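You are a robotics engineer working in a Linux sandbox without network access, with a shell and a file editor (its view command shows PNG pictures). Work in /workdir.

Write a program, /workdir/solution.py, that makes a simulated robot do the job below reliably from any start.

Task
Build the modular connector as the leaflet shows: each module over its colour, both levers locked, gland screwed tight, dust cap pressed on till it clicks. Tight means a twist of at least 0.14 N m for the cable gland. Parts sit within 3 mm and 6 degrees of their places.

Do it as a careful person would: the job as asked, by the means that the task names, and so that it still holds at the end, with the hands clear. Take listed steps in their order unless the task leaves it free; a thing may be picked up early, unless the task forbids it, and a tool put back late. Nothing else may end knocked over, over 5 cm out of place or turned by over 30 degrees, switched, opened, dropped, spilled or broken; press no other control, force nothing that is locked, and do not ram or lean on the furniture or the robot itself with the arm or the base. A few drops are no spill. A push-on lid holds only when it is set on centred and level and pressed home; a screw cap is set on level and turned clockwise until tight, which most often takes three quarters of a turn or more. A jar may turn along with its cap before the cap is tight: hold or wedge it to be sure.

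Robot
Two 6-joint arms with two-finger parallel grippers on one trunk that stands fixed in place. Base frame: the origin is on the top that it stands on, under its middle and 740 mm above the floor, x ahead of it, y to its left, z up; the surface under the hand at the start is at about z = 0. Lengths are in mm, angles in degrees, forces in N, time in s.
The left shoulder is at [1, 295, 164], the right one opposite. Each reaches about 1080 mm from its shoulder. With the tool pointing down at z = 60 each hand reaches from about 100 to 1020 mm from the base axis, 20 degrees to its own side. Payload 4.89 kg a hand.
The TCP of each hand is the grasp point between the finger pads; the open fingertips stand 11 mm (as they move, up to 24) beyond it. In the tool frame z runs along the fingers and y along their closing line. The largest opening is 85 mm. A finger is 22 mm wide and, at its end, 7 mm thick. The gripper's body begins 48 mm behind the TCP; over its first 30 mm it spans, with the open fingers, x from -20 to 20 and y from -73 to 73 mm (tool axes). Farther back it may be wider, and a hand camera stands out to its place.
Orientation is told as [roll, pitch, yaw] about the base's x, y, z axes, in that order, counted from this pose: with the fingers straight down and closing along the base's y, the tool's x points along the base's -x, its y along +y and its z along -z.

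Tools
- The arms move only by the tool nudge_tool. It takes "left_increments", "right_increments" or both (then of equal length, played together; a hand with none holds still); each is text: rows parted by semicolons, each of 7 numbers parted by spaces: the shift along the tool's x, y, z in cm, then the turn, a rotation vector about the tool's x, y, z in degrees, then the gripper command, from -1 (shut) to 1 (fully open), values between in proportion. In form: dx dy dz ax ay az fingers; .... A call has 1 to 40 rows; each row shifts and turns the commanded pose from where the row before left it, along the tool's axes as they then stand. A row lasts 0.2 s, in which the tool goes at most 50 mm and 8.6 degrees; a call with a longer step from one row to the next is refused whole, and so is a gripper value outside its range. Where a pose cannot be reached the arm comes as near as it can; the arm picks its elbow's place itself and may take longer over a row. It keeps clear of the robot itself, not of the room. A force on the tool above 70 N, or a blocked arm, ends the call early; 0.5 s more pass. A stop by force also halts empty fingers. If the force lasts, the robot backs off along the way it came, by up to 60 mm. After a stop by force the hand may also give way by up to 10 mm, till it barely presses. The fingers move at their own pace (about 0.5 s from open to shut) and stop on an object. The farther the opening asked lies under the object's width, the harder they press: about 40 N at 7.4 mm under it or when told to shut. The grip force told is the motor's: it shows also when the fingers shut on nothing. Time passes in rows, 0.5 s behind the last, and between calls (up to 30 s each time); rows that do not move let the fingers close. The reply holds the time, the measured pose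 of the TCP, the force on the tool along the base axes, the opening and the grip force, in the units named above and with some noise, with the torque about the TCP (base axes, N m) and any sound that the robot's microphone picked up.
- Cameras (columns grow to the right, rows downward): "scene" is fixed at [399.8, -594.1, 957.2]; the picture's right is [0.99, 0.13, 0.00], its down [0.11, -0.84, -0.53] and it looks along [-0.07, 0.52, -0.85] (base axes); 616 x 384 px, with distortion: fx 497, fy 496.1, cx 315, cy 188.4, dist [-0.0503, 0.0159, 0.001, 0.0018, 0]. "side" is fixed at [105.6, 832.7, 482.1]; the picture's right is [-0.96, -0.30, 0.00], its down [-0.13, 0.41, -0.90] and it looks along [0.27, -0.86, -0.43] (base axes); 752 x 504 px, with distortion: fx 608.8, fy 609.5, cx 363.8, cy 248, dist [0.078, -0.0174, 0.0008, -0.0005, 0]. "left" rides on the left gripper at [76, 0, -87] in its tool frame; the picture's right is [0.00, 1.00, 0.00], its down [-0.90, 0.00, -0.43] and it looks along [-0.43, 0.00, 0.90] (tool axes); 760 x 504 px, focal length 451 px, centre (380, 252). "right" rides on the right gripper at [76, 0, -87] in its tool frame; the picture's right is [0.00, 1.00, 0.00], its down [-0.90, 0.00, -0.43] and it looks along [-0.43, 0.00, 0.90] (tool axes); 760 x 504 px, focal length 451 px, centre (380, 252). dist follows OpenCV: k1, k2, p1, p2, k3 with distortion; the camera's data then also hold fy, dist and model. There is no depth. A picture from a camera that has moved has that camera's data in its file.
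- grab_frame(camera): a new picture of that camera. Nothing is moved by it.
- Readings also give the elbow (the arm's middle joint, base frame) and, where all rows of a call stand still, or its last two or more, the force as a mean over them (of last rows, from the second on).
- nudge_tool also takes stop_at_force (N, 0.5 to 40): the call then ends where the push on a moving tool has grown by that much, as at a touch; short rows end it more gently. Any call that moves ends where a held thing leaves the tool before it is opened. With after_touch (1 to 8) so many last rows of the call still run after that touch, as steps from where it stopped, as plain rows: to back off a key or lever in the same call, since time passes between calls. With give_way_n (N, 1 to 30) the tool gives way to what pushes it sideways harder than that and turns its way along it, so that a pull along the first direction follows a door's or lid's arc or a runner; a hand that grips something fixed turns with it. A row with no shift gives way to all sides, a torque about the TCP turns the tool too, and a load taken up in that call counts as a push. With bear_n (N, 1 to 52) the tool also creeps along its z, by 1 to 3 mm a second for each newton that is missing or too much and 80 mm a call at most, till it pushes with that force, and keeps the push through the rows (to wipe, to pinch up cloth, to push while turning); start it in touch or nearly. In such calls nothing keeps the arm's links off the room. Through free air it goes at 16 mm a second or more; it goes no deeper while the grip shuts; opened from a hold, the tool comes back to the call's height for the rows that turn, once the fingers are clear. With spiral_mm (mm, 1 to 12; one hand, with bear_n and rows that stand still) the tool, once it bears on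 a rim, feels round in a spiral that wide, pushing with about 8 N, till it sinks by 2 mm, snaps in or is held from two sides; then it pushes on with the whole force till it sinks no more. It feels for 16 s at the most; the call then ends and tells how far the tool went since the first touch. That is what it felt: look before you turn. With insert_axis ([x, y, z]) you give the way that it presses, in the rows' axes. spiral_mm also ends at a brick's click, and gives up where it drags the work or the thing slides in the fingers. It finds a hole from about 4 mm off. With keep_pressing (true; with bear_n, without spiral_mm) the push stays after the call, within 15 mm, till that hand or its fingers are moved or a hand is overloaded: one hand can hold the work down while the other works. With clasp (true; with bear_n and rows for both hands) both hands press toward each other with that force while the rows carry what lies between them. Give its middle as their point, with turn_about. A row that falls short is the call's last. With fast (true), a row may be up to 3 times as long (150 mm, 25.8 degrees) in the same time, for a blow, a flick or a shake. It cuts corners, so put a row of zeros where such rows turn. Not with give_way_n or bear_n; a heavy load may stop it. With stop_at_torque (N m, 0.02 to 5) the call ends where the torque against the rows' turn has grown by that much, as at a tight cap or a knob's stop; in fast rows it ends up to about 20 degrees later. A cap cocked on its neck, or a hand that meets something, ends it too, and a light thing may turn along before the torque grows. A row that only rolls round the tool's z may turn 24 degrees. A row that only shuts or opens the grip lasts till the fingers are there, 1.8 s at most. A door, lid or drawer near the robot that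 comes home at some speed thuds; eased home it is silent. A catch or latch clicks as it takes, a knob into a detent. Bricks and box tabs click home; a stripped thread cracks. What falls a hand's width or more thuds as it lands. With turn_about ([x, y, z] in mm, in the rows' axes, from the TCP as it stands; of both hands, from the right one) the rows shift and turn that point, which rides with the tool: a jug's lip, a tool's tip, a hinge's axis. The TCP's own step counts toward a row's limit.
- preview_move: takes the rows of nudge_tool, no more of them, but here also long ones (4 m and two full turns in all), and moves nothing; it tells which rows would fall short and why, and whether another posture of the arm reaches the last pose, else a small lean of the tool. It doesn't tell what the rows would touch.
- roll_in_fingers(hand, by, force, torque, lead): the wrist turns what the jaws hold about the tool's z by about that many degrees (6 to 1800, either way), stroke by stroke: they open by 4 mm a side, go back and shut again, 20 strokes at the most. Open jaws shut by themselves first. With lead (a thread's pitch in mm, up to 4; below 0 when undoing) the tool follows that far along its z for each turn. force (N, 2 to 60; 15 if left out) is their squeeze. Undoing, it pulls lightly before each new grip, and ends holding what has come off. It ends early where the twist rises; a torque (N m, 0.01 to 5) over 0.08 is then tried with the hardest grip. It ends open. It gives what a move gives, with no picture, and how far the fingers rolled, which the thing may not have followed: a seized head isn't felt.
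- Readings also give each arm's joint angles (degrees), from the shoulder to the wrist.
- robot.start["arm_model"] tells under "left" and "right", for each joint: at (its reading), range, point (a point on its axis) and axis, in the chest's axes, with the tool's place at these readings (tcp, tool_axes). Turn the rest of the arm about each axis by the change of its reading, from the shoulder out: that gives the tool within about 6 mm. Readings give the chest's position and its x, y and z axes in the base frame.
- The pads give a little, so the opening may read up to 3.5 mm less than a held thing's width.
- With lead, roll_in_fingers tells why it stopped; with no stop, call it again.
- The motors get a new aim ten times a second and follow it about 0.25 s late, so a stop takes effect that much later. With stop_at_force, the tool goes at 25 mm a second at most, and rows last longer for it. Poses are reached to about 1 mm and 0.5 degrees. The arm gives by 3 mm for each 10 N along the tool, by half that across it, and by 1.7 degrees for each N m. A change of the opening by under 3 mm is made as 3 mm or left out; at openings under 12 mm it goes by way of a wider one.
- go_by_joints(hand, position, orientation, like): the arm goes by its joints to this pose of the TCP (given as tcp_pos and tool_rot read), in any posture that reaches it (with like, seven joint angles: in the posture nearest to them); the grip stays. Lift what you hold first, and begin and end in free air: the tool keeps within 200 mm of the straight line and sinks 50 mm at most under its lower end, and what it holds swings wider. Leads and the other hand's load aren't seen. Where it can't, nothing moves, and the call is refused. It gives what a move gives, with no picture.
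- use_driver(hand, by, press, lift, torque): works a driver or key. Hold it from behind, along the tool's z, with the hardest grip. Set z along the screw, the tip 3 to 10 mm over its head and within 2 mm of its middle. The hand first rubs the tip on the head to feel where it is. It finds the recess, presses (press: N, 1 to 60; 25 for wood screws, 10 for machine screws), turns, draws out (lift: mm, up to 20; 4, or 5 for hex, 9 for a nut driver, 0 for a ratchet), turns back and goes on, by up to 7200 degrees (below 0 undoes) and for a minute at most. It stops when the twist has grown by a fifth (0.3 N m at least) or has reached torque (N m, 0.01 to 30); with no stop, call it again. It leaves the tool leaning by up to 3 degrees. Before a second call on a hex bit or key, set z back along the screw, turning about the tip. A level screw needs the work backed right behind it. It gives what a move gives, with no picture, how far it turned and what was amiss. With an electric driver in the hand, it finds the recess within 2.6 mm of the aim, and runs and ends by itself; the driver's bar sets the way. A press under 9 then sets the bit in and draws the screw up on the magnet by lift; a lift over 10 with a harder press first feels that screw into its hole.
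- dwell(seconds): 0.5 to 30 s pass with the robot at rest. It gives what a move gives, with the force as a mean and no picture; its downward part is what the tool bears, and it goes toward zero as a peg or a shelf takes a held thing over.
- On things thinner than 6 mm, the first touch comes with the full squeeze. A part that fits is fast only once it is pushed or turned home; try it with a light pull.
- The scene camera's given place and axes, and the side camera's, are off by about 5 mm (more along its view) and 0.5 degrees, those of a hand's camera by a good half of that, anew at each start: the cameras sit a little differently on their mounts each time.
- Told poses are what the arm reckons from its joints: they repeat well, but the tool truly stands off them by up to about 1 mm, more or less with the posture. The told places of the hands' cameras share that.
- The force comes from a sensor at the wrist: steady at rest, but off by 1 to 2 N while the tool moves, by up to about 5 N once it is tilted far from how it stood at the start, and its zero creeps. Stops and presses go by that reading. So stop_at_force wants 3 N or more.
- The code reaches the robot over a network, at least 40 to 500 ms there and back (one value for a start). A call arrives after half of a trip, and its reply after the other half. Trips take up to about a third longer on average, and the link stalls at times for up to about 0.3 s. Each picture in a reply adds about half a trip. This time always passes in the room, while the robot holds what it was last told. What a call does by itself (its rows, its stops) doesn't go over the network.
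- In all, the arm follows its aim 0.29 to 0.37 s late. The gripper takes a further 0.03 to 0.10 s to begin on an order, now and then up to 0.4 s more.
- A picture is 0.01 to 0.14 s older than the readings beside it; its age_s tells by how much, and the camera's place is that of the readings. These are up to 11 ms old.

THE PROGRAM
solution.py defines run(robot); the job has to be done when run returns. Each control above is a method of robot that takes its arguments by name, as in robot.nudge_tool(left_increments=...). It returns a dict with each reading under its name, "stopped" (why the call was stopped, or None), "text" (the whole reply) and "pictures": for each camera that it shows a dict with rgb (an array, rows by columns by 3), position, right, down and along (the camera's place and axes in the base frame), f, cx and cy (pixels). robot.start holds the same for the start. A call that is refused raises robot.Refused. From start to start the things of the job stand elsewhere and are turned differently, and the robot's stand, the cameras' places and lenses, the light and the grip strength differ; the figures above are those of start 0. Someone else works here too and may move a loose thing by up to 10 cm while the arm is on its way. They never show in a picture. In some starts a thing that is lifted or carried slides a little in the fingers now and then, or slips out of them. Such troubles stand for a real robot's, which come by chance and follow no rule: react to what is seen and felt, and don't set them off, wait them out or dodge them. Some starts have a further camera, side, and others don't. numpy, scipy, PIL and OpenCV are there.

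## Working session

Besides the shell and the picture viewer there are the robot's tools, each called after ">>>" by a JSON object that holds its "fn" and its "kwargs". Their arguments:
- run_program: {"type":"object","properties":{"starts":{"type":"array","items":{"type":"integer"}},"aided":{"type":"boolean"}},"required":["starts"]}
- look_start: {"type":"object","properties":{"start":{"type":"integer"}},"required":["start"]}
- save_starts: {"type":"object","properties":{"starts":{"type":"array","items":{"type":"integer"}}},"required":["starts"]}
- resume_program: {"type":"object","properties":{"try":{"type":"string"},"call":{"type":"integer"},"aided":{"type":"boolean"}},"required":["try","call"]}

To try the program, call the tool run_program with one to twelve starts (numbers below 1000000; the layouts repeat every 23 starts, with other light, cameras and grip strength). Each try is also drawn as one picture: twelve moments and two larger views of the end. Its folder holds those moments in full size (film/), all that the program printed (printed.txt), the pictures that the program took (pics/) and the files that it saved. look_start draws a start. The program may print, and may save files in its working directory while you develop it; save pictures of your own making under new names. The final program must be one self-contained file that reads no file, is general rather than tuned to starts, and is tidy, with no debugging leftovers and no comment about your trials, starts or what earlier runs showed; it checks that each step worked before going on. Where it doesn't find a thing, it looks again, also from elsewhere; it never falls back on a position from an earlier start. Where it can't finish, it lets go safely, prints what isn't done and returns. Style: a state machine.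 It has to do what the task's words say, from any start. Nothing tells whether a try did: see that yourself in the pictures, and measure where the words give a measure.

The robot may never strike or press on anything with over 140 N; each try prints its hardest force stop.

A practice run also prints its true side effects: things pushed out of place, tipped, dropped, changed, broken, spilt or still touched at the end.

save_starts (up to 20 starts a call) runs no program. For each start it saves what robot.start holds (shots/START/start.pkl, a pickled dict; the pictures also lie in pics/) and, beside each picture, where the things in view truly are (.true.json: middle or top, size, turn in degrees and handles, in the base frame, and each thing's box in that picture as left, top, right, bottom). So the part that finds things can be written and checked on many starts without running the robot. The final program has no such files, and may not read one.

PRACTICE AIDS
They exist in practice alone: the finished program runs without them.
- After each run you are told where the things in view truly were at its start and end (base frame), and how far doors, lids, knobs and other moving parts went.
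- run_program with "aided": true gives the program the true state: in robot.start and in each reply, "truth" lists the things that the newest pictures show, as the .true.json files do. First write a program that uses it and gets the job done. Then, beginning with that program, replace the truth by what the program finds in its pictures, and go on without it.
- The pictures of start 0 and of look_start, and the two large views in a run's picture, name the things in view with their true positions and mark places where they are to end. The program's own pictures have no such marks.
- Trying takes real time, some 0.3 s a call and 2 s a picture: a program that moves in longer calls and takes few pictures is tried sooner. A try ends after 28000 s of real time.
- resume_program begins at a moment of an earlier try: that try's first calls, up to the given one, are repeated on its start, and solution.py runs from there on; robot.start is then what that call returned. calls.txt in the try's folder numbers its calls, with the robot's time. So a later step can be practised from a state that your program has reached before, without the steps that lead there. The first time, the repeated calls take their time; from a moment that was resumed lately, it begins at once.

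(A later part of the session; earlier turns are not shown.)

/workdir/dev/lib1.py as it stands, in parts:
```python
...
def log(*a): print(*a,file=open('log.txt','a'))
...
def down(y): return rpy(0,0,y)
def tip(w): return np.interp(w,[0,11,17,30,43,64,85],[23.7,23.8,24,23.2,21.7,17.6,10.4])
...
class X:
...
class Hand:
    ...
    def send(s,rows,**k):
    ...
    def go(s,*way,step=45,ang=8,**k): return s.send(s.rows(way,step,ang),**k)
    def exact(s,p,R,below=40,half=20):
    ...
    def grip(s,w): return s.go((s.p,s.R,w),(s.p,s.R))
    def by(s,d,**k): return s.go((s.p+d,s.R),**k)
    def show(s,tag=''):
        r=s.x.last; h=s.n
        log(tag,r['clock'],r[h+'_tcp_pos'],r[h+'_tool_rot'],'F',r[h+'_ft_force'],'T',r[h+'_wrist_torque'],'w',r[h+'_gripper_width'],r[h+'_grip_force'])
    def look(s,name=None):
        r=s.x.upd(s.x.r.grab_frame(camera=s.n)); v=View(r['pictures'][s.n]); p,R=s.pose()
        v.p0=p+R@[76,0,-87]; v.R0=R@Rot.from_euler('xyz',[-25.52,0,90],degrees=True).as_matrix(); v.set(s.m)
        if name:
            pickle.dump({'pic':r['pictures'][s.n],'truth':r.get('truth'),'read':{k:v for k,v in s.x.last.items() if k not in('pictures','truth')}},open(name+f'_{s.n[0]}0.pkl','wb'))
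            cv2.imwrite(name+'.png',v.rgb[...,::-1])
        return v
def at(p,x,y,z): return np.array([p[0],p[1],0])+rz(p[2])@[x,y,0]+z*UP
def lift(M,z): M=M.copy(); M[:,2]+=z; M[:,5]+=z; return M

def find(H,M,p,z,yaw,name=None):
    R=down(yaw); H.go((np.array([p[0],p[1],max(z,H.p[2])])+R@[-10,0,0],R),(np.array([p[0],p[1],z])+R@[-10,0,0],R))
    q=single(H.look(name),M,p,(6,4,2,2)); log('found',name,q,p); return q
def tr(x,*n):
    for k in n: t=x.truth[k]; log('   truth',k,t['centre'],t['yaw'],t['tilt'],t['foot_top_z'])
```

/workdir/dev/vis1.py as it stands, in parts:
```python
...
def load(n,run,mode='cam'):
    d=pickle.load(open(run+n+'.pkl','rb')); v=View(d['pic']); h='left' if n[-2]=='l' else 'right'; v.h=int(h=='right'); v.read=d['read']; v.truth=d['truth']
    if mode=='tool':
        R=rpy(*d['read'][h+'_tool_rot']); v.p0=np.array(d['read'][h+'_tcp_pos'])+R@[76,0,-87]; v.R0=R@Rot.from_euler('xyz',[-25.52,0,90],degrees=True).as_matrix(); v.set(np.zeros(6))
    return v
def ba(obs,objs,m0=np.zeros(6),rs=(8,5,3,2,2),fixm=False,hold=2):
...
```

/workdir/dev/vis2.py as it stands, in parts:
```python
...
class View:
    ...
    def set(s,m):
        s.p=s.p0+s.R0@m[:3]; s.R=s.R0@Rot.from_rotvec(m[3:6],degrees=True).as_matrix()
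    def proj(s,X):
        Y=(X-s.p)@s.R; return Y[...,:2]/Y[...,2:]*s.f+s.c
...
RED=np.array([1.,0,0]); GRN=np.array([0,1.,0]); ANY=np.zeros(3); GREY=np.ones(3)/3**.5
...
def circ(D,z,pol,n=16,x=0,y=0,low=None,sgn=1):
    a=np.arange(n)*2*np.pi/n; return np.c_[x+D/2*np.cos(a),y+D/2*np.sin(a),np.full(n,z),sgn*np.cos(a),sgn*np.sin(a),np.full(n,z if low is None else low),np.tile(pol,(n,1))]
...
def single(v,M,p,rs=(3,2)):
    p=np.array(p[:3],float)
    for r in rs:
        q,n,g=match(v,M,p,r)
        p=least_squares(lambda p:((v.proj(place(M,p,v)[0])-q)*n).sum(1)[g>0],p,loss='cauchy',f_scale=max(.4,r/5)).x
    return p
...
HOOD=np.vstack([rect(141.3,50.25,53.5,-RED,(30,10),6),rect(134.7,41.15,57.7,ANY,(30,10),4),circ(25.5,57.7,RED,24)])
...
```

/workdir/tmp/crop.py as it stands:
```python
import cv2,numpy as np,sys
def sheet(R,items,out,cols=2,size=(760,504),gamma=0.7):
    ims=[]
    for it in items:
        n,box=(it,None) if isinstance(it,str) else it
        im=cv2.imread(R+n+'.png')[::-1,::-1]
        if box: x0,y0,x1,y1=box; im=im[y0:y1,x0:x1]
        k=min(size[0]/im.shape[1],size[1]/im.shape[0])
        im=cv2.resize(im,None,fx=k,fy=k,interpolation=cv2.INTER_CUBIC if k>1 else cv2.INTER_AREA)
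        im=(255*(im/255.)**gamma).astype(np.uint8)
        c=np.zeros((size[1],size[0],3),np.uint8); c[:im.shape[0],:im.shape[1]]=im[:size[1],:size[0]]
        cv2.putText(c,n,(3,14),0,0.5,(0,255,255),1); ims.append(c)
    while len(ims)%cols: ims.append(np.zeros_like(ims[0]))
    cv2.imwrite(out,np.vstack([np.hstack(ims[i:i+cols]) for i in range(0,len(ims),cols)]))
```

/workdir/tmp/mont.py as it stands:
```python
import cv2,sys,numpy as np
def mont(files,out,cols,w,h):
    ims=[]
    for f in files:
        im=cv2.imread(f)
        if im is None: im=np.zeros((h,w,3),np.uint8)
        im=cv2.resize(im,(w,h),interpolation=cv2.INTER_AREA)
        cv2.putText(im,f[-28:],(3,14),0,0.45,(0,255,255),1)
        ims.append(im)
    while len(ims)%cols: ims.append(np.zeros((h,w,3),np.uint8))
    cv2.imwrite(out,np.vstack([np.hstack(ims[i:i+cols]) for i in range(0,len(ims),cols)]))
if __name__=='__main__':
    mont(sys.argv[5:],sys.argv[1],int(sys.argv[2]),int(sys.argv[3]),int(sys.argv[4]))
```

>>> {"fn": "resume_program", "kwargs": {"try": "015_start0", "call": 289, "aided": true}}

```text
start 0: the program ran to its end; ended at 474 s after 68 calls; force stops 0; side effects: none; picture: runs/016_start0/film.png
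truly, at the start (base frame, mm): base housing middle [238.0, -80.0, 17.0], turned -64.0 degrees; module frame middle [275.0, 238.0, 13.0], turned -96.0 degrees; guide pin middle [375.0, -60.0, 29.0], turned -90.0 degrees; guide bush middle [375.0, -100.0, 25.0], turned -90.0 degrees; power module middle [381.0, -190.0, 18.0], turned -110.0 degrees; pin module middle [240.0, -255.0, 18.0], turned -104.0 degrees; air module middle [242.0, -341.0, 18.0], turned -83.0 degrees; signal module middle [177.0, -339.0, 18.0], turned -58.0 degrees; control module middle [306.0, -308.0, 18.0], turned -86.0 degrees; earth module middle [355.0, -244.0, 18.0], turned -89.0 degrees; profile gasket middle [304.0, 118.0, 11.0], turned -10.0 degrees; connector hood middle [421.0, 249.0, 29.0], turned -68.0 degrees; cable gland middle [258.0, 354.0, 23.0], turned -65.0 degrees; dust cap middle [336.0, 26.0, 7.0], turned -87.0 degrees; leaflet middle [641.0, -18.0, 133.0], turned -103.0 degrees; parts carton middle [695.0, -420.0, 75.0], turned -92.0 degrees
truly, at the end (base frame, mm): base housing middle [238.0, -83.0, 17.0], turned -63.0 degrees; module frame middle [238.0, -83.0, 37.0], turned -63.0 degrees; guide pin middle [212.0, -30.0, 55.0], turned -63.0 degrees; guide bush middle [265.0, -136.0, 51.0], turned -63.0 degrees; power module middle [219.0, -44.0, 47.0], turned -63.0 degrees; pin module middle [227.0, -60.0, 47.0], turned -63.0 degrees; air module middle [234.0, -76.0, 47.0], turned -63.0 degrees; signal module middle [177.0, -339.0, 18.0], turned -58.0 degrees; control module middle [250.0, -107.0, 47.0], turned -63.0 degrees; earth module middle [258.0, -122.0, 47.0], turned -63.0 degrees; profile gasket middle [238.0, -83.0, 37.0], turned -64.0 degrees; connector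 hood middle [238.0, -84.0, 69.0], turned -63.0 degrees; cable gland middle [258.0, 354.0, 23.0], turned -65.0 degrees; dust cap middle [336.0, 26.0, 7.0], turned -87.0 degrees; right locking lever middle [270.0, -147.0, 48.0], turned to 52.0 degrees (shut 0.0, open 52.0); left locking lever middle [206.0, -19.0, 48.0], turned to 52.0 degrees (shut 0.0, open 52.0)
truly, parts that move: right locking lever turns from 0 (shut) to 52 (open) degrees: -0 at the start, -0 to 52 on the way, 52 at the end; left locking lever turns from 0 (shut) to 52 (open) degrees: -0 at the start, -0 to 52 on the way, 52 at the end
```

```bash
cd /workdir && R=runs/016_start0; cat $R/log.txt | cut -c1-250; cat $R/printed.txt | tail
```

```text
hold 395.4 [244.8, -96.0, 102.3] [-0.2, -20.1, 117.1] F [-0.4, -1.7, 0.6] T [0.2, -0.08, -0.02] w 49.9 39.8
press 397.2 [245.1, -94.7, 102.0] [-0.1, -20.1, 117.1] F [-2.0, -10.1, 23.6] T [0.08, 0.14, 0.02] w 49.9 40.1
grip 403.3 [193.3, 6.6, 25.6] [0.1, -15.1, -63.0] F [3.1, 0.2, 0.9] T [0.01, -0.08, 0.0] w 57.0 39.9
a 4 404.7 [193.3, 6.7, 25.7] [0.1, -15.0, -63.0] F [0.1, 0.2, -9.1] T [0.05, -0.04, 0.05] w 57.0 39.3
       other [-2.3, -4.7, 23.7] [245.2, -93.4, 102.2]
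a 8 406.1 [193.0, 6.7, 27.9] [0.1, -14.6, -63.0] F [-0.3, 0.9, -13.6] T [0.32, 0.06, 0.07] w 57.0 39.2
       other [-2.3, -4.1, 23.2] [245.2, -93.3, 102.2]
a 12 407.5 [192.8, 7.0, 31.9] [0.1, -14.5, -63.0] F [-1.1, 4.2, -13.0] T [0.37, 0.07, 0.08] w 57.0 38.6
       other [-1.9, -4.3, 23.3] [245.2, -93.2, 102.2]
a 16 408.9 [193.1, 6.8, 34.7] [0.1, -14.5, -63.0] F [-0.8, 4.1, -13.4] T [0.34, 0.1, 0.07] w 57.0 39.6
       other [-1.9, -4.1, 23.0] [245.3, -93.2, 102.2]
a 20 410.3 [192.9, 6.6, 37.8] [0.1, -14.4, -62.9] F [-0.9, 5.3, -12.8] T [0.39, 0.14, 0.09] w 57.0 39.0
       other [-0.7, -3.8, 26.1] [245.2, -93.3, 102.1]
a 24 411.8 [193.2, 6.0, 41.6] [0.0, -14.4, -63.0] F [-0.7, 6.6, -12.7] T [0.32, 0.17, 0.03] w 57.0 39.5
       other [-0.8, -3.9, 26.1] [245.2, -93.3, 102.1]
a 28 413.4 [193.4, 5.1, 44.8] [0.0, -14.3, -63.0] F [-3.0, 8.0, -12.2] T [0.31, 0.19, 0.06] w 57.0 39.5
       other [-0.4, -4.4, 25.9] [245.3, -93.4, 102.1]
a 32 414.8 [194.1, 4.0, 48.9] [0.0, -14.3, -63.0] F [-2.9, 7.5, -11.8] T [0.35, 0.18, 0.06] w 57.0 39.7
       other [-0.3, -4.4, 25.6] [245.3, -93.5, 102.1]
a 36 416.2 [194.9, 2.7, 52.2] [0.0, -14.2, -63.0] F [-2.9, 9.3, -10.2] T [0.42, 0.22, 0.05] w 57.0 40.4
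       other [-0.3, -5.1, 25.8] [245.4, -93.6, 102.1]
a 40 417.6 [195.4, 1.2, 55.2] [0.0, -14.3, -63.0] F [-3.1, 9.7, -9.5] T [0.39, 0.2, 0.08] w 57.0 39.5
       other [0.1, -5.2, 25.7] [245.4, -93.7, 102.1]
a 44 419.0 [196.6, -0.7, 58.4] [0.0, -14.3, -63.0] F [-3.1, 9.8, -8.9] T [0.36, 0.2, 0.1] w 57.0 39.1
       other [0.0, -5.7, 25.7] [245.5, -93.7, 102.1]
a 48 420.6 [198.1, -3.3, 62.5] [-0.1, -14.5, -63.0] F [-2.4, 9.6, -4.5] T [0.27, 0.34, 0.05] w 57.0 39.6
       other [0.2, -5.8, 25.5] [245.5, -93.8, 102.1]
a 52 422.0 [199.6, -6.9, 66.7] [-0.1, -14.8, -62.9] F [-1.6, 5.8, -3.0] T [0.18, 0.22, 0.06] w 57.0 39.7
       other [-0.1, -7.0, 25.9] [245.5, -93.8, 102.1]
a 56 423.4 [199.7, -7.2, 67.0] [-0.1, -14.6, -62.9] F [-4.5, 11.2, -5.4] T [0.0, 0.09, 0.09] w 57.0 39.7
       other [0.2, -7.3, 25.8] [245.6, -93.8, 102.1]
a 60 424.8 [200.3, -8.3, 66.9] [-0.1, -14.5, -62.9] F [-4.5, 15.1, -9.8] T [0.07, 0.15, 0.07] w 57.0 40.0
       other [1.1, -9.6, 22.8] [246.2, -95.0, 101.9]
   truth base housing [239.0, -82.0, 17.0] -63.0 0 [0.0, 34.0]
   truth connector hood [239.0, -80.0, 69.0] -63.0 0 [40.0, 98.0]
[{'name': 'right locking lever', 'centre': [278.0, -158.0, 16.0], 'moves': 'turns', 'axis': [-0.89, -0.46, 0.0], 'pivot': [259.0, -122.0, 18.0], 'now': -0.0, 'shut_open': [0.0, 52.0]}, {'name': 'left locking lever', 'centre': [206.0, -18.0, 48.0], 'm
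hold 436.9 [229.4, -65.6, 101.8] [0.1, -20.0, -63.3] F [-0.3, 0.2, 0.9] T [-0.01, -0.04, 0.07] w 49.9 40.2
press 438.7 [230.3, -68.1, 101.5] [0.2, -20.3, -63.4] F [-3.3, 9.6, 22.5] T [0.06, 0.06, 0.01] w 49.9 39.6
grip 445.1 [280.7, -168.1, 21.7] [0.0, -14.7, 116.9] F [-1.6, -5.5, 16.0] T [0.12, 0.11, 0.05] w 56.3 39.1
a 4 446.5 [280.7, -168.1, 21.7] [0.0, -14.6, 116.9] F [2.3, -4.4, 2.5] T [0.07, 0.05, -0.01] w 56.3 39.3
       other [-2.1, 3.4, 23.9] [230.8, -69.8, 101.2]
a 8 447.9 [280.7, -168.1, 22.0] [0.0, -14.3, 116.9] F [4.0, -3.3, -5.9] T [0.03, -0.09, -0.01] w 56.3 39.0
       other [-2.1, 3.8, 23.5] [230.7, -69.8, 101.2]
a 12 449.3 [279.9, -168.6, 23.6] [0.1, -14.2, 116.6] F [4.5, -2.2, -11.5] T [-0.22, -0.31, -0.09] w 56.3 38.9
       other [-2.4, 3.1, 24.1] [230.5, -69.9, 101.2]
a 16 450.7 [280.2, -168.8, 27.0] [0.2, -14.0, 116.6] F [2.4, -6.3, -12.4] T [-0.29, -0.31, -0.08] w 56.3 39.6
       other [-2.8, 3.1, 23.9] [230.5, -69.9, 101.2]
a 20 452.1 [279.9, -168.3, 30.7] [0.3, -13.9, 116.5] F [5.7, -8.3, -12.1] T [-0.37, -0.26, -0.13] w 56.3 39.4
       other [-2.5, 3.2, 23.7] [230.4, -69.8, 101.2]
a 24 453.5 [279.8, -167.9, 34.7] [0.3, -13.9, 116.5] F [5.6, -9.2, -10.0] T [-0.3, -0.28, -0.15] w 56.3 39.3
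       other [-2.9, 3.5, 24.0] [230.4, -69.8, 101.2]
a 28 455.1 [279.2, -167.3, 37.8] [0.3, -13.9, 116.5] F [6.2, -10.6, -9.7] T [-0.28, -0.24, -0.14] w 56.3 39.3
       other [-3.4, 4.2, 24.0] [230.3, -69.6, 101.2]
a 32 456.5 [278.8, -166.0, 41.5] [0.3, -13.8, 116.5] F [5.2, -12.9, -8.5] T [-0.28, -0.29, -0.12] w 56.3 39.0
       other [-3.6, 5.1, 24.1] [230.2, -69.3, 101.2]
a 36 458.0 [278.3, -164.5, 45.2] [0.3, -13.9, 116.5] F [5.6, -11.0, -8.0] T [-0.27, -0.21, -0.1] w 56.3 40.0
       other [-3.7, 5.5, 24.4] [230.2, -69.2, 101.4]
a 40 459.4 [277.4, -162.8, 48.5] [0.2, -13.8, 116.5] F [5.7, -11.6, -6.6] T [-0.25, -0.29, -0.08] w 56.3 39.9
       other [-3.9, 5.8, 24.2] [230.2, -69.2, 101.4]
a 44 460.8 [276.7, -161.3, 51.3] [0.2, -13.8, 116.6] F [6.7, -11.6, -6.5] T [-0.29, -0.18, -0.08] w 56.3 39.3
       other [-3.9, 5.8, 24.2] [230.2, -69.1, 101.4]
a 48 462.4 [275.7, -159.6, 54.5] [0.2, -13.8, 116.6] F [5.9, -13.8, -4.7] T [-0.3, -0.29, -0.08] w 56.3 39.7
       other [-4.3, 6.4, 24.2] [230.2, -69.0, 101.4]
a 52 463.8 [274.6, -157.0, 57.5] [0.2, -13.9, 116.6] F [4.5, -12.2, -1.0] T [-0.33, -0.21, -0.06] w 56.3 39.9
       other [-4.0, 6.4, 24.3] [230.1, -68.9, 101.4]
a 56 465.2 [273.3, -154.5, 60.5] [0.2, -13.9, 116.6] F [4.4, -10.8, -1.5] T [-0.3, -0.22, -0.06] w 56.3 39.8
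       other [-3.9, 6.7, 24.5] [230.1, -68.9, 101.4]
a 60 466.6 [272.8, -153.3, 60.8] [0.2, -13.9, 116.6] F [8.7, -17.4, -6.2] T [-0.09, -0.17, 0.01] w 56.3 39.4
       other [-5.9, 8.5, 23.6] [229.9, -68.4, 101.1]
   truth base housing [238.0, -83.0, 17.0] -63.0 0 [0.0, 34.0]
   truth connector hood [238.0, -84.0, 69.0] -63.0 0 [40.0, 98.0]
[{'name': 'right locking lever', 'centre': [270.0, -147.0, 48.0], 'moves': 'turns', 'axis': [-0.89, -0.45, 0.0], 'pivot': [258.0, -123.0, 18.0], 'now': 52.0, 'shut_open': [0.0, 52.0]}, {'name': 'left locking lever', 'centre': [206.0, -19.0, 48.0], 'm
```

```bash
cd /workdir && R=runs/016_start0; python3 tmp/mont.py tmp/m.png 3 507 336 $R/l-1_0.png $R/l-1_1.png $R/l-1_2.png $R/l-1_3.png $R/l1_1.png $R/l1_3.png $R/film/*5*.png $R/film/*8*.png $R/film/*10*.png; ls $R/film; tail -2 $R/calls.txt
```

```text
00_333s.png
01_351s.png
02_351s.png
03_371s.png
04_392s.png
05_392s.png
06_413s.png
07_413s.png
08_437s.png
09_461s.png
10_461s.png
11_474s.png
356 472.5 s nudge_tool
357 473.9 s nudge_tool
```

View /workdir/tmp/m.png

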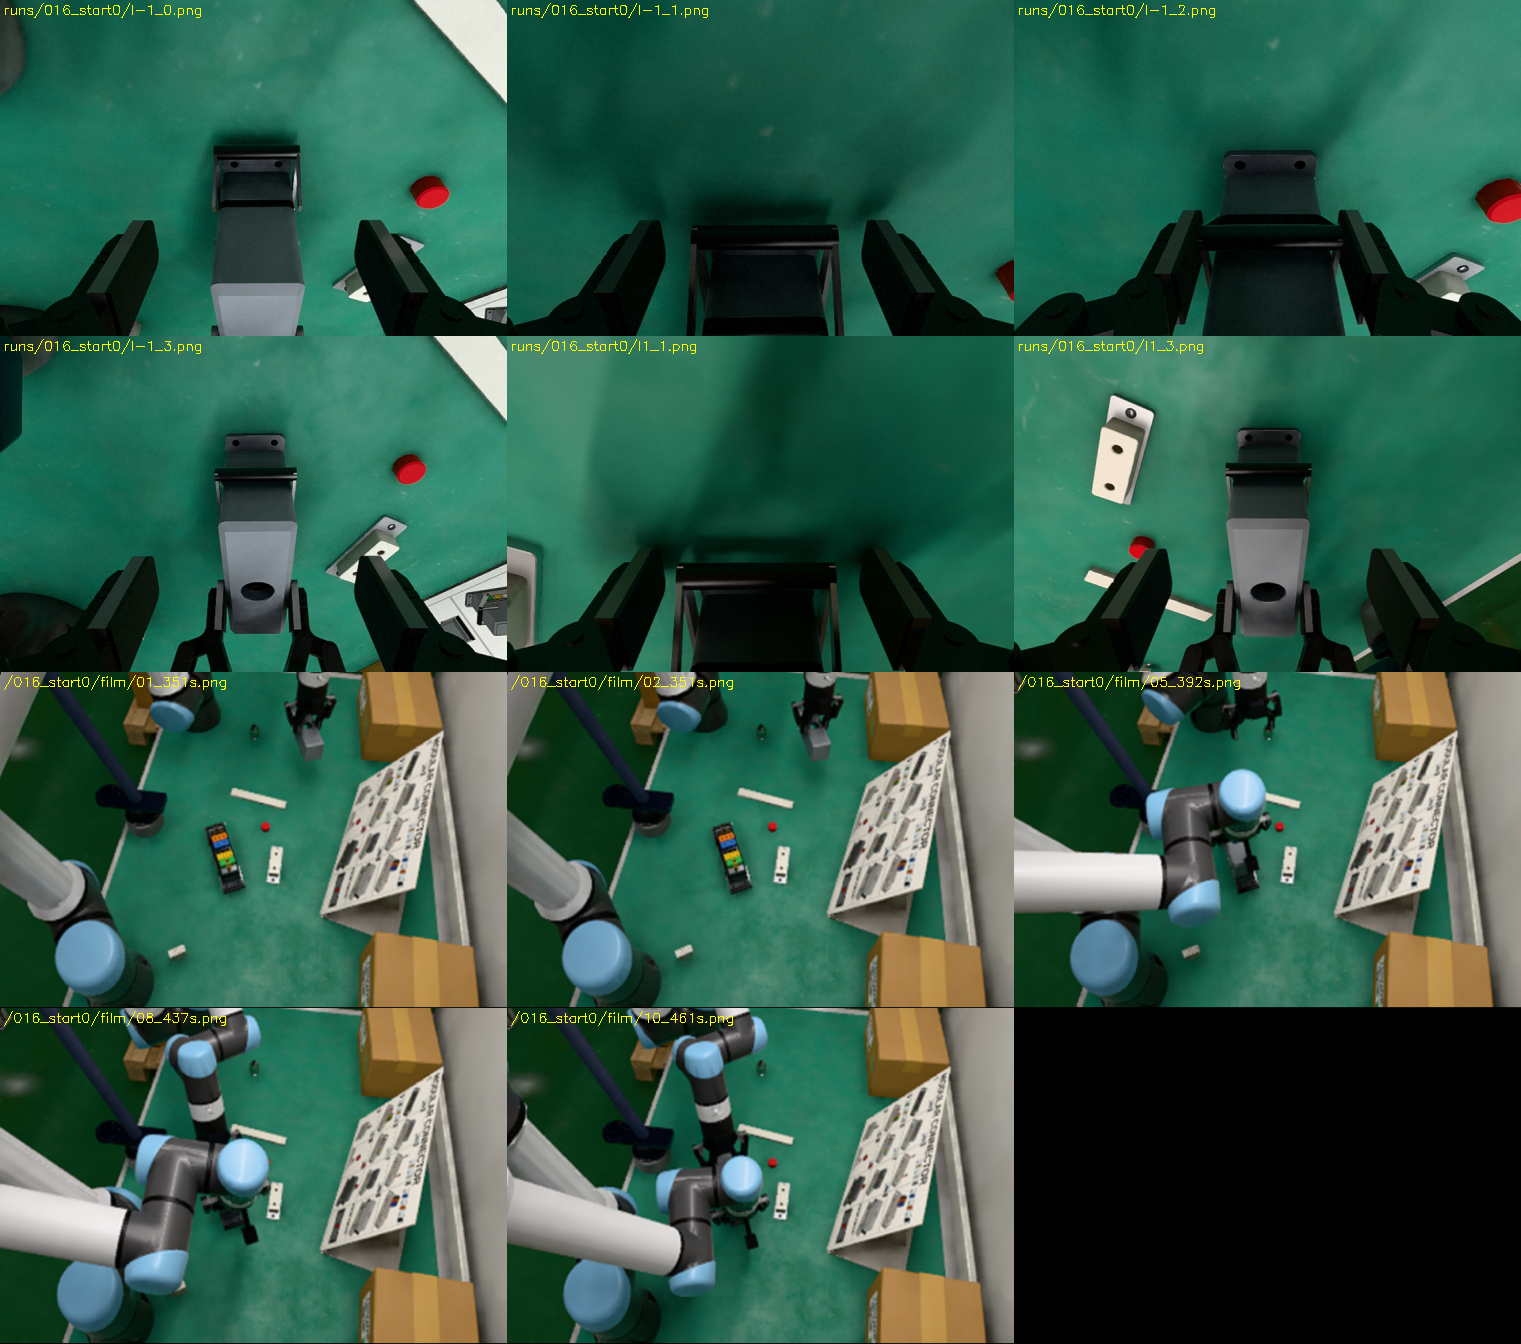

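```bash
cd /workdir && ls runs/006_start0 | grep -E "gland|cap" | grep png; python3 - <<'E'
import sys; sys.path.insert(0,'dev')
from vis1 import *
mL=np.array([-0.65,-1.9,2,0.27,-0.25,0.19]); ims=[]
import glob
for f in sorted(glob.glob('runs/006_start0/gland*.pkl')+glob.glob('runs/006_start0/cap*.pkl')):
    n=f.split('/')[-1][:-4]; v=load(n,'runs/006_start0/','tool'); v.set(mL)
    c=np.array([258,354,23.] if 'gland' in n else [336,26,7.]); uv=v.proj(c); d=np.linalg.norm(v.p-c); print(n,v.p,d,uv)
    s=v.f/d*32; M=np.array([[s/190,0,uv[0]],[0,s/190,uv[1]]]); M[:,2]-=s
    im=cv2.warpAffine(v.rgb[...,::-1],M,(380,380),flags=cv2.INTER_CUBIC|cv2.WARP_INVERSE_MAP)[::-1,::-1]; ims.append((255*(im/255.)**.7).astype(np.uint8))
while len(ims)%4: ims.append(ims[0]*0)
cv2.imwrite('tmp/m.png',np.vstack([np.hstack(ims[i:i+4]) for i in range(0,len(ims),4)]))
E
```

```text
cap0_l0.png
cap1_l0.png
cap2_l0.png
gland0_l0.png
gland1_l0.png
gland2_l0.png
cap0_l0 [269.44  25.46 144.67] 152.9188651622032 [382.69 255.82]
cap1_l0 [311.98  88.9  144.27] 152.8973969682547 [382.51 258.38]
cap2_l0 [268.94  25.55 214.58] 218.13905030049614 [382.94 193.34]
gland0_l0 [190.49 354.01 184.21] 174.76951216178188 [379.2  232.39]
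gland1_l0 [234.75 416.27 184.01] 174.18994774645196 [381.61 230.08]
gland2_l0 [191.5  354.22 254.14] 240.52008107761006 [383.44 177.65]
```

View /workdir/tmp/m.png

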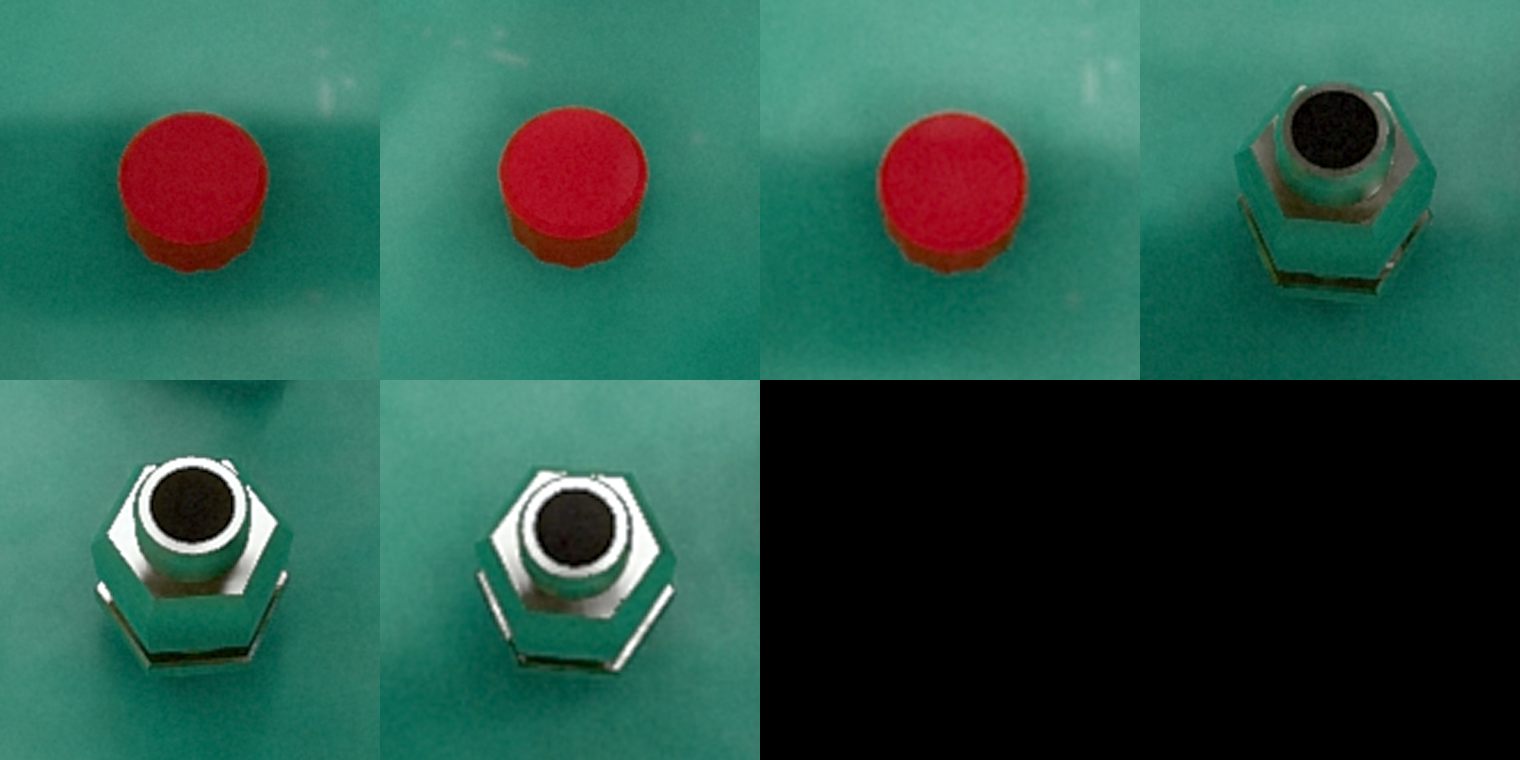

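```bash
cd /workdir && python3 - <<'E'
import sys; sys.path.insert(0,'dev')
from vis1 import *
mL=np.array([-0.65,-1.9,2,0.27,-0.25,0.19])
for nm,p,d,pol in(('gland',[258,354,0],[13,46.5],GRN),('cap',[336,26,0],[24,14.5],-RED)):
    obs=[(load(f'{nm}{i}_l0','runs/006_start0/','tool'),nm) for i in range(3)]
    ba(obs,{nm:(lambda d:circ(d[0],d[1],pol,32),p,d)},mL,fixm=True,hold=1)
E
cat > dev/e13.py <<'E'
def tilted(yaw,t): return down(yaw)@Rot.from_euler('y',-t,degrees=True).as_matrix()
def run(robot):
    x=X(robot); L,R=x.L,x.R; H=L
    R.go(((350,-250,300),down(60)),((400,-200,520),down(10)),((227,-106,620),down(40)))
    L.go(((300,150,200),down(-30)))
    Q=tilted(90,40); H.go((np.array([258,354,130.]),down(90)),(np.array([258,354,25])-Q[:,2]*70+Q[:,0]*20,Q)); H.look('glside'); H.go((np.array([258,354,130.]),down(55)))
    g=find(H,circ(13,46.3,GRN,32),(258,354,0),120,55,'gland'); g[2]=55
    G=down(55); zg=22+tip(28)
    H.go((at(g,0,0,zg+40),G,50)); H.exact(at(g,0,0,zg+30),G); H.by([0,0,-30],step=10); H.look('gl0'); H.grip(0); H.show('gripped'); H.look('gl1')
    H.by([0,0,130],step=20); H.show('lifted'); tr(x,'cable gland')
    f=np.array([238,-83.5,-63]); G=down(27); H.go((at(f,0,0,190),G),step=30)
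    f=single(H.look('hood_on'),lift(HOOD,40),f,(6,4,2,2)); log(f)
    G=down(90); H.go((at(f,0,0,zg+110),G)); H.exact(at(f,0,0,zg+106),G); H.look('gl2')
    r=H.by([0,0,-25],step=3,stop_at_force=5); H.show(f'touch {zg}'); log(r['text']); H.look('gl3'); tr(x,'cable gland','connector hood')
    for i in range(14):
        r=H.send([[0,0,0,0,0,5,-1]]*4+[[0,0,0,0,0,0,-1]]*3,bear_n=15,stop_at_torque=.3); H.show(f'turn {i}'); 
        if i%3==2: H.look(f'gt{i}'); tr(x,'cable gland','connector hood')
        if r['stopped']: log(r['text']); break
E
cat dev/lib1.py dev/vis2.py dev/e13.py > solution.py
```

```text
mount [-0.65 -1.9   2.    0.27 -0.25  0.19]
gland [258.  354.    0.   13.   46.5]
med [1.24 1.24 1.22]
mount [-0.65 -1.9   2.    0.27 -0.25  0.19]
cap [336.   26.    0.   24.   14.5]
med [1.37 1.17 1.38]
```

>>> {"fn": "resume_program", "kwargs": {"try": "016_start0", "call": 357, "aided": true}}

```text
start 0: the program ran to its end; ended at 527 s after 38 calls; force stops 0; side effects: mc hood is still touched; picture: runs/017_start0/film.png
truly, at the start (base frame, mm): base housing middle [238.0, -80.0, 17.0], turned -64.0 degrees; module frame middle [275.0, 238.0, 13.0], turned -96.0 degrees; guide pin middle [375.0, -60.0, 29.0], turned -90.0 degrees; guide bush middle [375.0, -100.0, 25.0], turned -90.0 degrees; power module middle [381.0, -190.0, 18.0], turned -110.0 degrees; pin module middle [240.0, -255.0, 18.0], turned -104.0 degrees; air module middle [242.0, -341.0, 18.0], turned -83.0 degrees; signal module middle [177.0, -339.0, 18.0], turned -58.0 degrees; control module middle [306.0, -308.0, 18.0], turned -86.0 degrees; earth module middle [355.0, -244.0, 18.0], turned -89.0 degrees; profile gasket middle [304.0, 118.0, 11.0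], turned -10.0 degrees; connector hood middle [421.0, 249.0, 29.0], turned -68.0 degrees; cable gland middle [258.0, 354.0, 23.0], turned -65.0 degrees; dust cap middle [336.0, 26.0, 7.0], turned -87.0 degrees; leaflet middle [641.0, -18.0, 133.0], turned -103.0 degrees; parts carton middle [695.0, -420.0, 75.0], turned -92.0 degrees
truly, at the end (base frame, mm): base housing middle [239.0, -84.0, 17.0], turned -66.0 degrees; pin module middle [229.0, -60.0, 47.0], turned -66.0 degrees; air module middle [236.0, -77.0, 47.0], turned -66.0 degrees; signal module middle [177.0, -339.0, 18.0], turned -58.0 degrees; profile gasket middle [239.0, -84.0, 37.0], turned -67.0 degrees; connector hood middle [240.0, -85.0, 69.0], turned -66.0 degrees; cable gland middle [258.0, 354.0, 23.0], turned -65.0 degrees; dust cap middle [336.0, 26.0, 7.0], turned -87.0 degrees; right locking lever middle [268.0, -150.0, 48.0], turned to 52.0 degrees (shut 0.0, open 52.0); left locking lever middle [210.0, -18.0, 48.0], turned to 52.0 degrees (shut 0.0, open 52.0); gasket rest middle [304.0, 118.0, 4.0], turned -10.0 degrees; leaflet middle [641.0, -18.0, 133.0], turned -103.0 degrees
truly, parts that move: right locking lever turns from 0 (shut) to 52 (open) degrees: -0 at the start, -0 to 52 on the way, 52 at the end; left locking lever turns from 0 (shut) to 52 (open) degrees: -0 at the start, -0 to 52 on the way, 52 at the end
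```

```bash
cd /workdir && R=runs/017_start0; cat $R/log.txt | cut -c1-400; cat $R/printed.txt | tail;  python3 tmp/mont.py tmp/m.png 3 507 336 $R/glside.png $R/gl1.png $R/hood_on.png $R/gl2.png $R/gl3.png $R/gt5.png
```

```text
found gland [257.79 353.45 -18.39] (258, 354, 0)
   EXTRA {'left hand out of reach, approached as far as the arm can': "row 1 (row 1: the arm would meet the robot's body; short by 3.0 mm and 0.0 degrees)"}
   EXTRA {'left hand out of reach, approached as far as the arm can': "row 1 (row 1: the arm would meet the robot's body; short by 12.0 mm and 2.0 degrees)"}
   EXTRA {'left hand out of reach, approached as far as the arm can': "row 2 (row 2: the arm would meet the robot's body; short by 4.0 mm and 1.0 degrees)"}
   EXTRA {'left hand out of reach, approached as far as the arm can': "row 1 (row 1: the arm would meet the robot's body; short by 7.0 mm and 3.0 degrees)"}
   EXTRA {'left hand out of reach, approached as far as the arm can': "row 1 (row 1: the arm would meet the robot's body; short by 9.0 mm and 1.0 degrees)"}
   EXTRA {'left hand out of reach, approached as far as the arm can': "row 1 (row 1: the arm would meet the robot's body; short by 10.0 mm and 2.0 degrees)"}
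   EXTRA {'left hand out of reach, approached as far as the arm can': "row 1 (row 1: the arm would meet the robot's body; short by 12.0 mm and 4.0 degrees)"}
   EXTRA {'left hand out of reach, approached as far as the arm can': "row 1 (row 1: the arm would meet the robot's body; short by 11.0 mm and 1.0 degrees)"}
   EXTRA {'left hand out of reach, approached as far as the arm can': "row 1 (row 1: the arm would meet the robot's body; short by 12.0 mm and 4.0 degrees)"}
   EXTRA {'left hand out of reach, approached as far as the arm can': "row 2 (row 2: the arm would meet the robot's body; short by 3.0 mm and 1.0 degrees)"}
   EXTRA {'left hand out of reach, approached as far as the arm can': "row 1 (row 1: the arm would meet the robot's body; short by 5.0 mm and 2.0 degrees)"}
   EXTRA {'left hand out of reach, approached as far as the arm can': "row 1 (row 1: the arm would meet the robot's body; short by 5.0 mm and 1.0 degrees)"}
   EXTRA {'left hand out of reach, approached as far as the arm can': "row 1 (row 1: the arm would meet the robot's body; short by 1.0 mm and 3.0 degrees)"}
   exact 11 [-1.09 -4.05  1.98] 3.6 [[0.0, 2.1, 3.2, 3.7, 4.3, 4.6, 4.3, 4.5, 2.0, 1.9, 1.8, 1.7], [0.5, 2.4, 1.9, 2.1, 2.3, 2.4, 2.7, 2.8, -2.0, -2.5, -2.8, -3.2]]
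   EXTRA {'left hand out of reach, approached as far as the arm can': "row 1 (row 1: the arm would meet the robot's body; short by 10.0 mm and 0.0 degrees)"}
gripped 505.7 [256.7, 349.4, 77.3] [0.1, -1.0, 54.5] F [0.4, 0.3, 0.4] T [-0.04, 0.04, -0.01] w 0.0 32.4
lifted 508.1 [256.4, 349.3, 208.0] [0.1, -1.0, 54.5] F [-0.2, 0.2, -0.1] T [-0.03, -0.03, -0.02] w 0.0 31.9
   truth cable gland [258.0, 354.0, 23.0] -65.0 0 [0.0, 47.0]
[238.14 -84.21 -63.42]
   exact 4 [-0.34  0.11  0.08] 0.33 [[-1.3, -1.0, -1.4, -1.4, -1.5], [-0.4, 0.1, -0.7, 0.1, -0.1]]
touch 45.323076923076925 523.4 [237.9, -84.5, 126.2] [-0.1, 0.0, 89.9] F [0.0, -0.1, 0.9] T [0.01, 0.0, 0.02] w 0.0 32.0
clock: 523.4
left_tcp_pos: [237.9, -84.5, 126.2]
left_tool_rot: [-0.1, 0.0, 89.9]
left_ft_force: [0.0, -0.1, 0.9]
left_wrist_torque: [0.01, 0.0, 0.02]
left_gripper_width: 0.0
left_grip_force: 32.0
left_joint angles: [56.1, 11.9, 0.0, 110.8, 122.7, 90.1, 146.1]
left_elbow: [103.1, 342.9, 580.1]
right_tcp_pos: [228.0, -106.2, 620.5]
right_tool_rot: [0.1, 0.0, 39.9]
right_ft_force: [-0.2, 0.1, 0.2]
right_wrist_torque: [-0.02, -0.03, 0.02]
right_gripper_width: 84.8
right_grip_force: 0.1
right_joint angles: [39.7, -6.6, 0.0, 51.8, 45.3, 89.9, -0.2]
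right_elbow: [17.9, -446.1, 585.9]
left joints allow a turn about the tool's z of: [320.0, -30.0]
chest position: [-0.1, 0.1, 163.8]
chest axes: [[1.0, 0.0, 0.0], [0.0, 1.0, 0.0], [0.0, 0.0, 1.0]]
   truth cable gland [258.0, 354.0, 23.0] -65.0 0 [0.0, 47.0]
   truth connector hood [238.0, -84.0, 69.0] -63.0 0 [40.0, 98.0]
turn 0 526.2 [238.3, -84.4, 112.8] [-0.2, 0.0, 70.1] F [-2.6, 4.9, 16.1] T [0.0, 0.04, 0.25] w 0.0 30.3
   STOP stopped in row 3 (left hand): the torque grew by the amount 
turn 1 527.3 [239.1, -85.2, 113.2] [-0.4, 0.1, 66.9] F [1.4, -1.1, 1.7] T [0.01, 0.01, 0.0] w 0.0 31.9
clock: 527.3
left_tcp_pos: [239.1, -85.2, 113.2]
left_tool_rot: [-0.4, 0.1, 66.9]
left_ft_force: [1.4, -1.1, 1.7]
left_wrist_torque: [0.01, 0.01, 0.0]
left_gripper_width: 0.0
left_grip_force: 31.9
left_joint angles: [56.1, 13.0, 0.0, 111.8, 125.1, 90.2, 123.0]
left_elbow: [108.0, 337.1, 577.9]
right_tcp_pos: [228.0, -106.2, 620.5]
right_tool_rot: [0.1, 0.0, 39.9]
right_ft_force: [-0.3, 0.3, 0.2]
right_wrist_torque: [-0.05, -0.03, 0.01]
right_gripper_width: 84.8
right_grip_force: 0.1
right_joint angles: [39.7, -6.6, 0.0, 51.8, 45.3, 89.9, -0.2]
right_elbow: [17.9, -446.1, 585.9]
left joints allow a turn about the tool's z of: [290.0, -50.0]
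chest position: [-0.1, 0.1, 163.8]
chest axes: [[1.0, 0.0, 0.0], [0.0, 1.0, 0.0], [0.0, 0.0, 1.0]]
stopped in row 3 (left hand): the torque grew by the amount asked; the commanded pose is now the measured one[ WARN:0@0.047] global loadsave.cpp:275 findDecoder imread_('runs/017_start0/gt5.png'): can't open/read file: check file path/integrity
```

View /workdir/tmp/m.png

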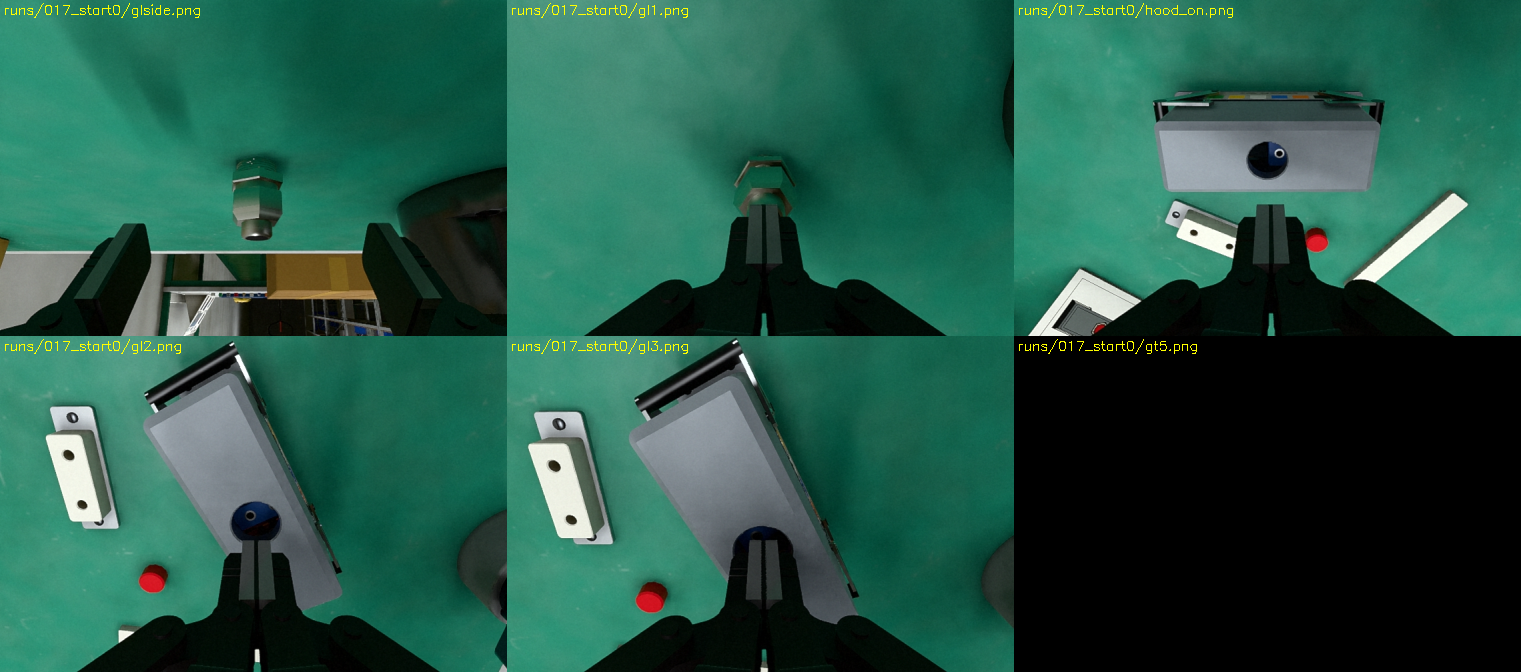

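```bash
cd /workdir && cat > dev/e13.py <<'E'
def tilted(yaw,t): return down(yaw)@Rot.from_euler('y',-t,degrees=True).as_matrix()
def run(robot):
    x=X(robot); L,R=x.L,x.R; H=R
    L.go(((350,250,300),down(-40)),((400,200,520),down(-10)),((227,106,620),down(-40)))
    R.go(((300,-150,220),down(60)),((300,200,200),down(100)))
    g=find(H,circ(13.5,46.5,GRN,32),(258,354,0),120,115,'gland'); g[2]=115
    G=down(115); zg=22+tip(28)
    H.go((at(g,0,0,zg+40),G,50)); H.exact(at(g,0,0,zg+30),G); H.by([0,0,-30],step=10); H.look('gl0'); H.grip(0); H.show('gripped'); H.look('gl1')
    H.by([0,0,130],step=20); H.show('lifted'); tr(x,'cable gland')
    f=np.array([238,-83.5,-63]); G=down(27); H.go((at(f,0,0,190),G),step=30)
    f=single(H.look('hood_on'),lift(HOOD,40),f,(6,4,2,2)); log(f)
    G=down(110); H.go((at(f,0,0,zg+110),G)); H.exact(at(f,0,0,zg+106),G); H.look('gl2')
    r=H.by([0,0,-25],step=3,stop_at_force=5); H.show(f'touch {zg}'); H.look('gl3'); tr(x,'cable gland','connector hood')
    for i in range(14):
        r=H.send([[0,0,0,0,0,5,-1]]*4+[[0,0,0,0,0,0,-1]]*3,bear_n=15,stop_at_torque=.3); H.show(f'turn {i}'); 
        if i%3==2: H.look(f'gt{i}'); tr(x,'cable gland','connector hood')
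        if r['stopped']: log(r['text'][-400:]); break
E
cat dev/lib1.py dev/vis2.py dev/e13.py > solution.py; python3 -c "
import sys; sys.path.insert(0,'tmp')
from crop import sheet
sheet('runs/017_start0/',[('glside',(290,130,450,290))],'tmp/m2.png',1,(640,640))"
```

```text
(no output)
```

>>> {"fn": "resume_program", "kwargs": {"try": "016_start0", "call": 357, "aided": true}}

```text
start 0: the program ran to its end; ended at 539 s after 41 calls; force stops 0; side effects: mc gland is still touched; picture: runs/018_start0/film.png
truly, at the start (base frame, mm): base housing middle [238.0, -80.0, 17.0], turned -64.0 degrees; module frame middle [275.0, 238.0, 13.0], turned -96.0 degrees; guide pin middle [375.0, -60.0, 29.0], turned -90.0 degrees; guide bush middle [375.0, -100.0, 25.0], turned -90.0 degrees; power module middle [381.0, -190.0, 18.0], turned -110.0 degrees; pin module middle [240.0, -255.0, 18.0], turned -104.0 degrees; air module middle [242.0, -341.0, 18.0], turned -83.0 degrees; signal module middle [177.0, -339.0, 18.0], turned -58.0 degrees; control module middle [306.0, -308.0, 18.0], turned -86.0 degrees; earth module middle [355.0, -244.0, 18.0], turned -89.0 degrees; profile gasket middle [304.0, 118.0, 11.0], turned -10.0 degrees; connector hood middle [421.0, 249.0, 29.0], turned -68.0 degrees; cable gland middle [258.0, 354.0, 23.0], turned -65.0 degrees; dust cap middle [336.0, 26.0, 7.0], turned -87.0 degrees; leaflet middle [641.0, -18.0, 133.0], turned -103.0 degrees; parts carton middle [695.0, -420.0, 75.0], turned -92.0 degrees
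truly, at the end (base frame, mm): base housing middle [239.0, -83.0, 17.0], turned -63.0 degrees; signal module middle [177.0, -339.0, 18.0], turned -58.0 degrees; control module middle [251.0, -107.0, 47.0], turned -63.0 degrees; earth module middle [259.0, -122.0, 47.0], turned -63.0 degrees; profile gasket middle [240.0, -83.0, 37.0], turned -63.0 degrees; connector hood middle [240.0, -84.0, 69.0], turned -63.0 degrees; cable gland middle [241.0, -84.0, 116.0], turned 45.0 degrees; dust cap middle [336.0, 26.0, 7.0], turned -87.0 degrees; right locking lever middle [271.0, -147.0, 48.0], turned to 52.0 degrees (shut 0.0, open 52.0); left locking lever middle [207.0, -19.0, 48.0], turned to 52.0 degrees (shut 0.0, open 52.0); gasket rest middle [304.0, 118.0, 4.0], turned -10.0 degrees; leaflet middle [641.0, -18.0, 133.0], turned -103.0 degrees
truly, parts that move: right locking lever turns from 0 (shut) to 52 (open) degrees: 52 at the start, 52 to 52 on the way, 52 at the end; left locking lever turns from 0 (shut) to 52 (open) degrees: 52 at the start, 52 to 52 on the way, 52 at the end
```

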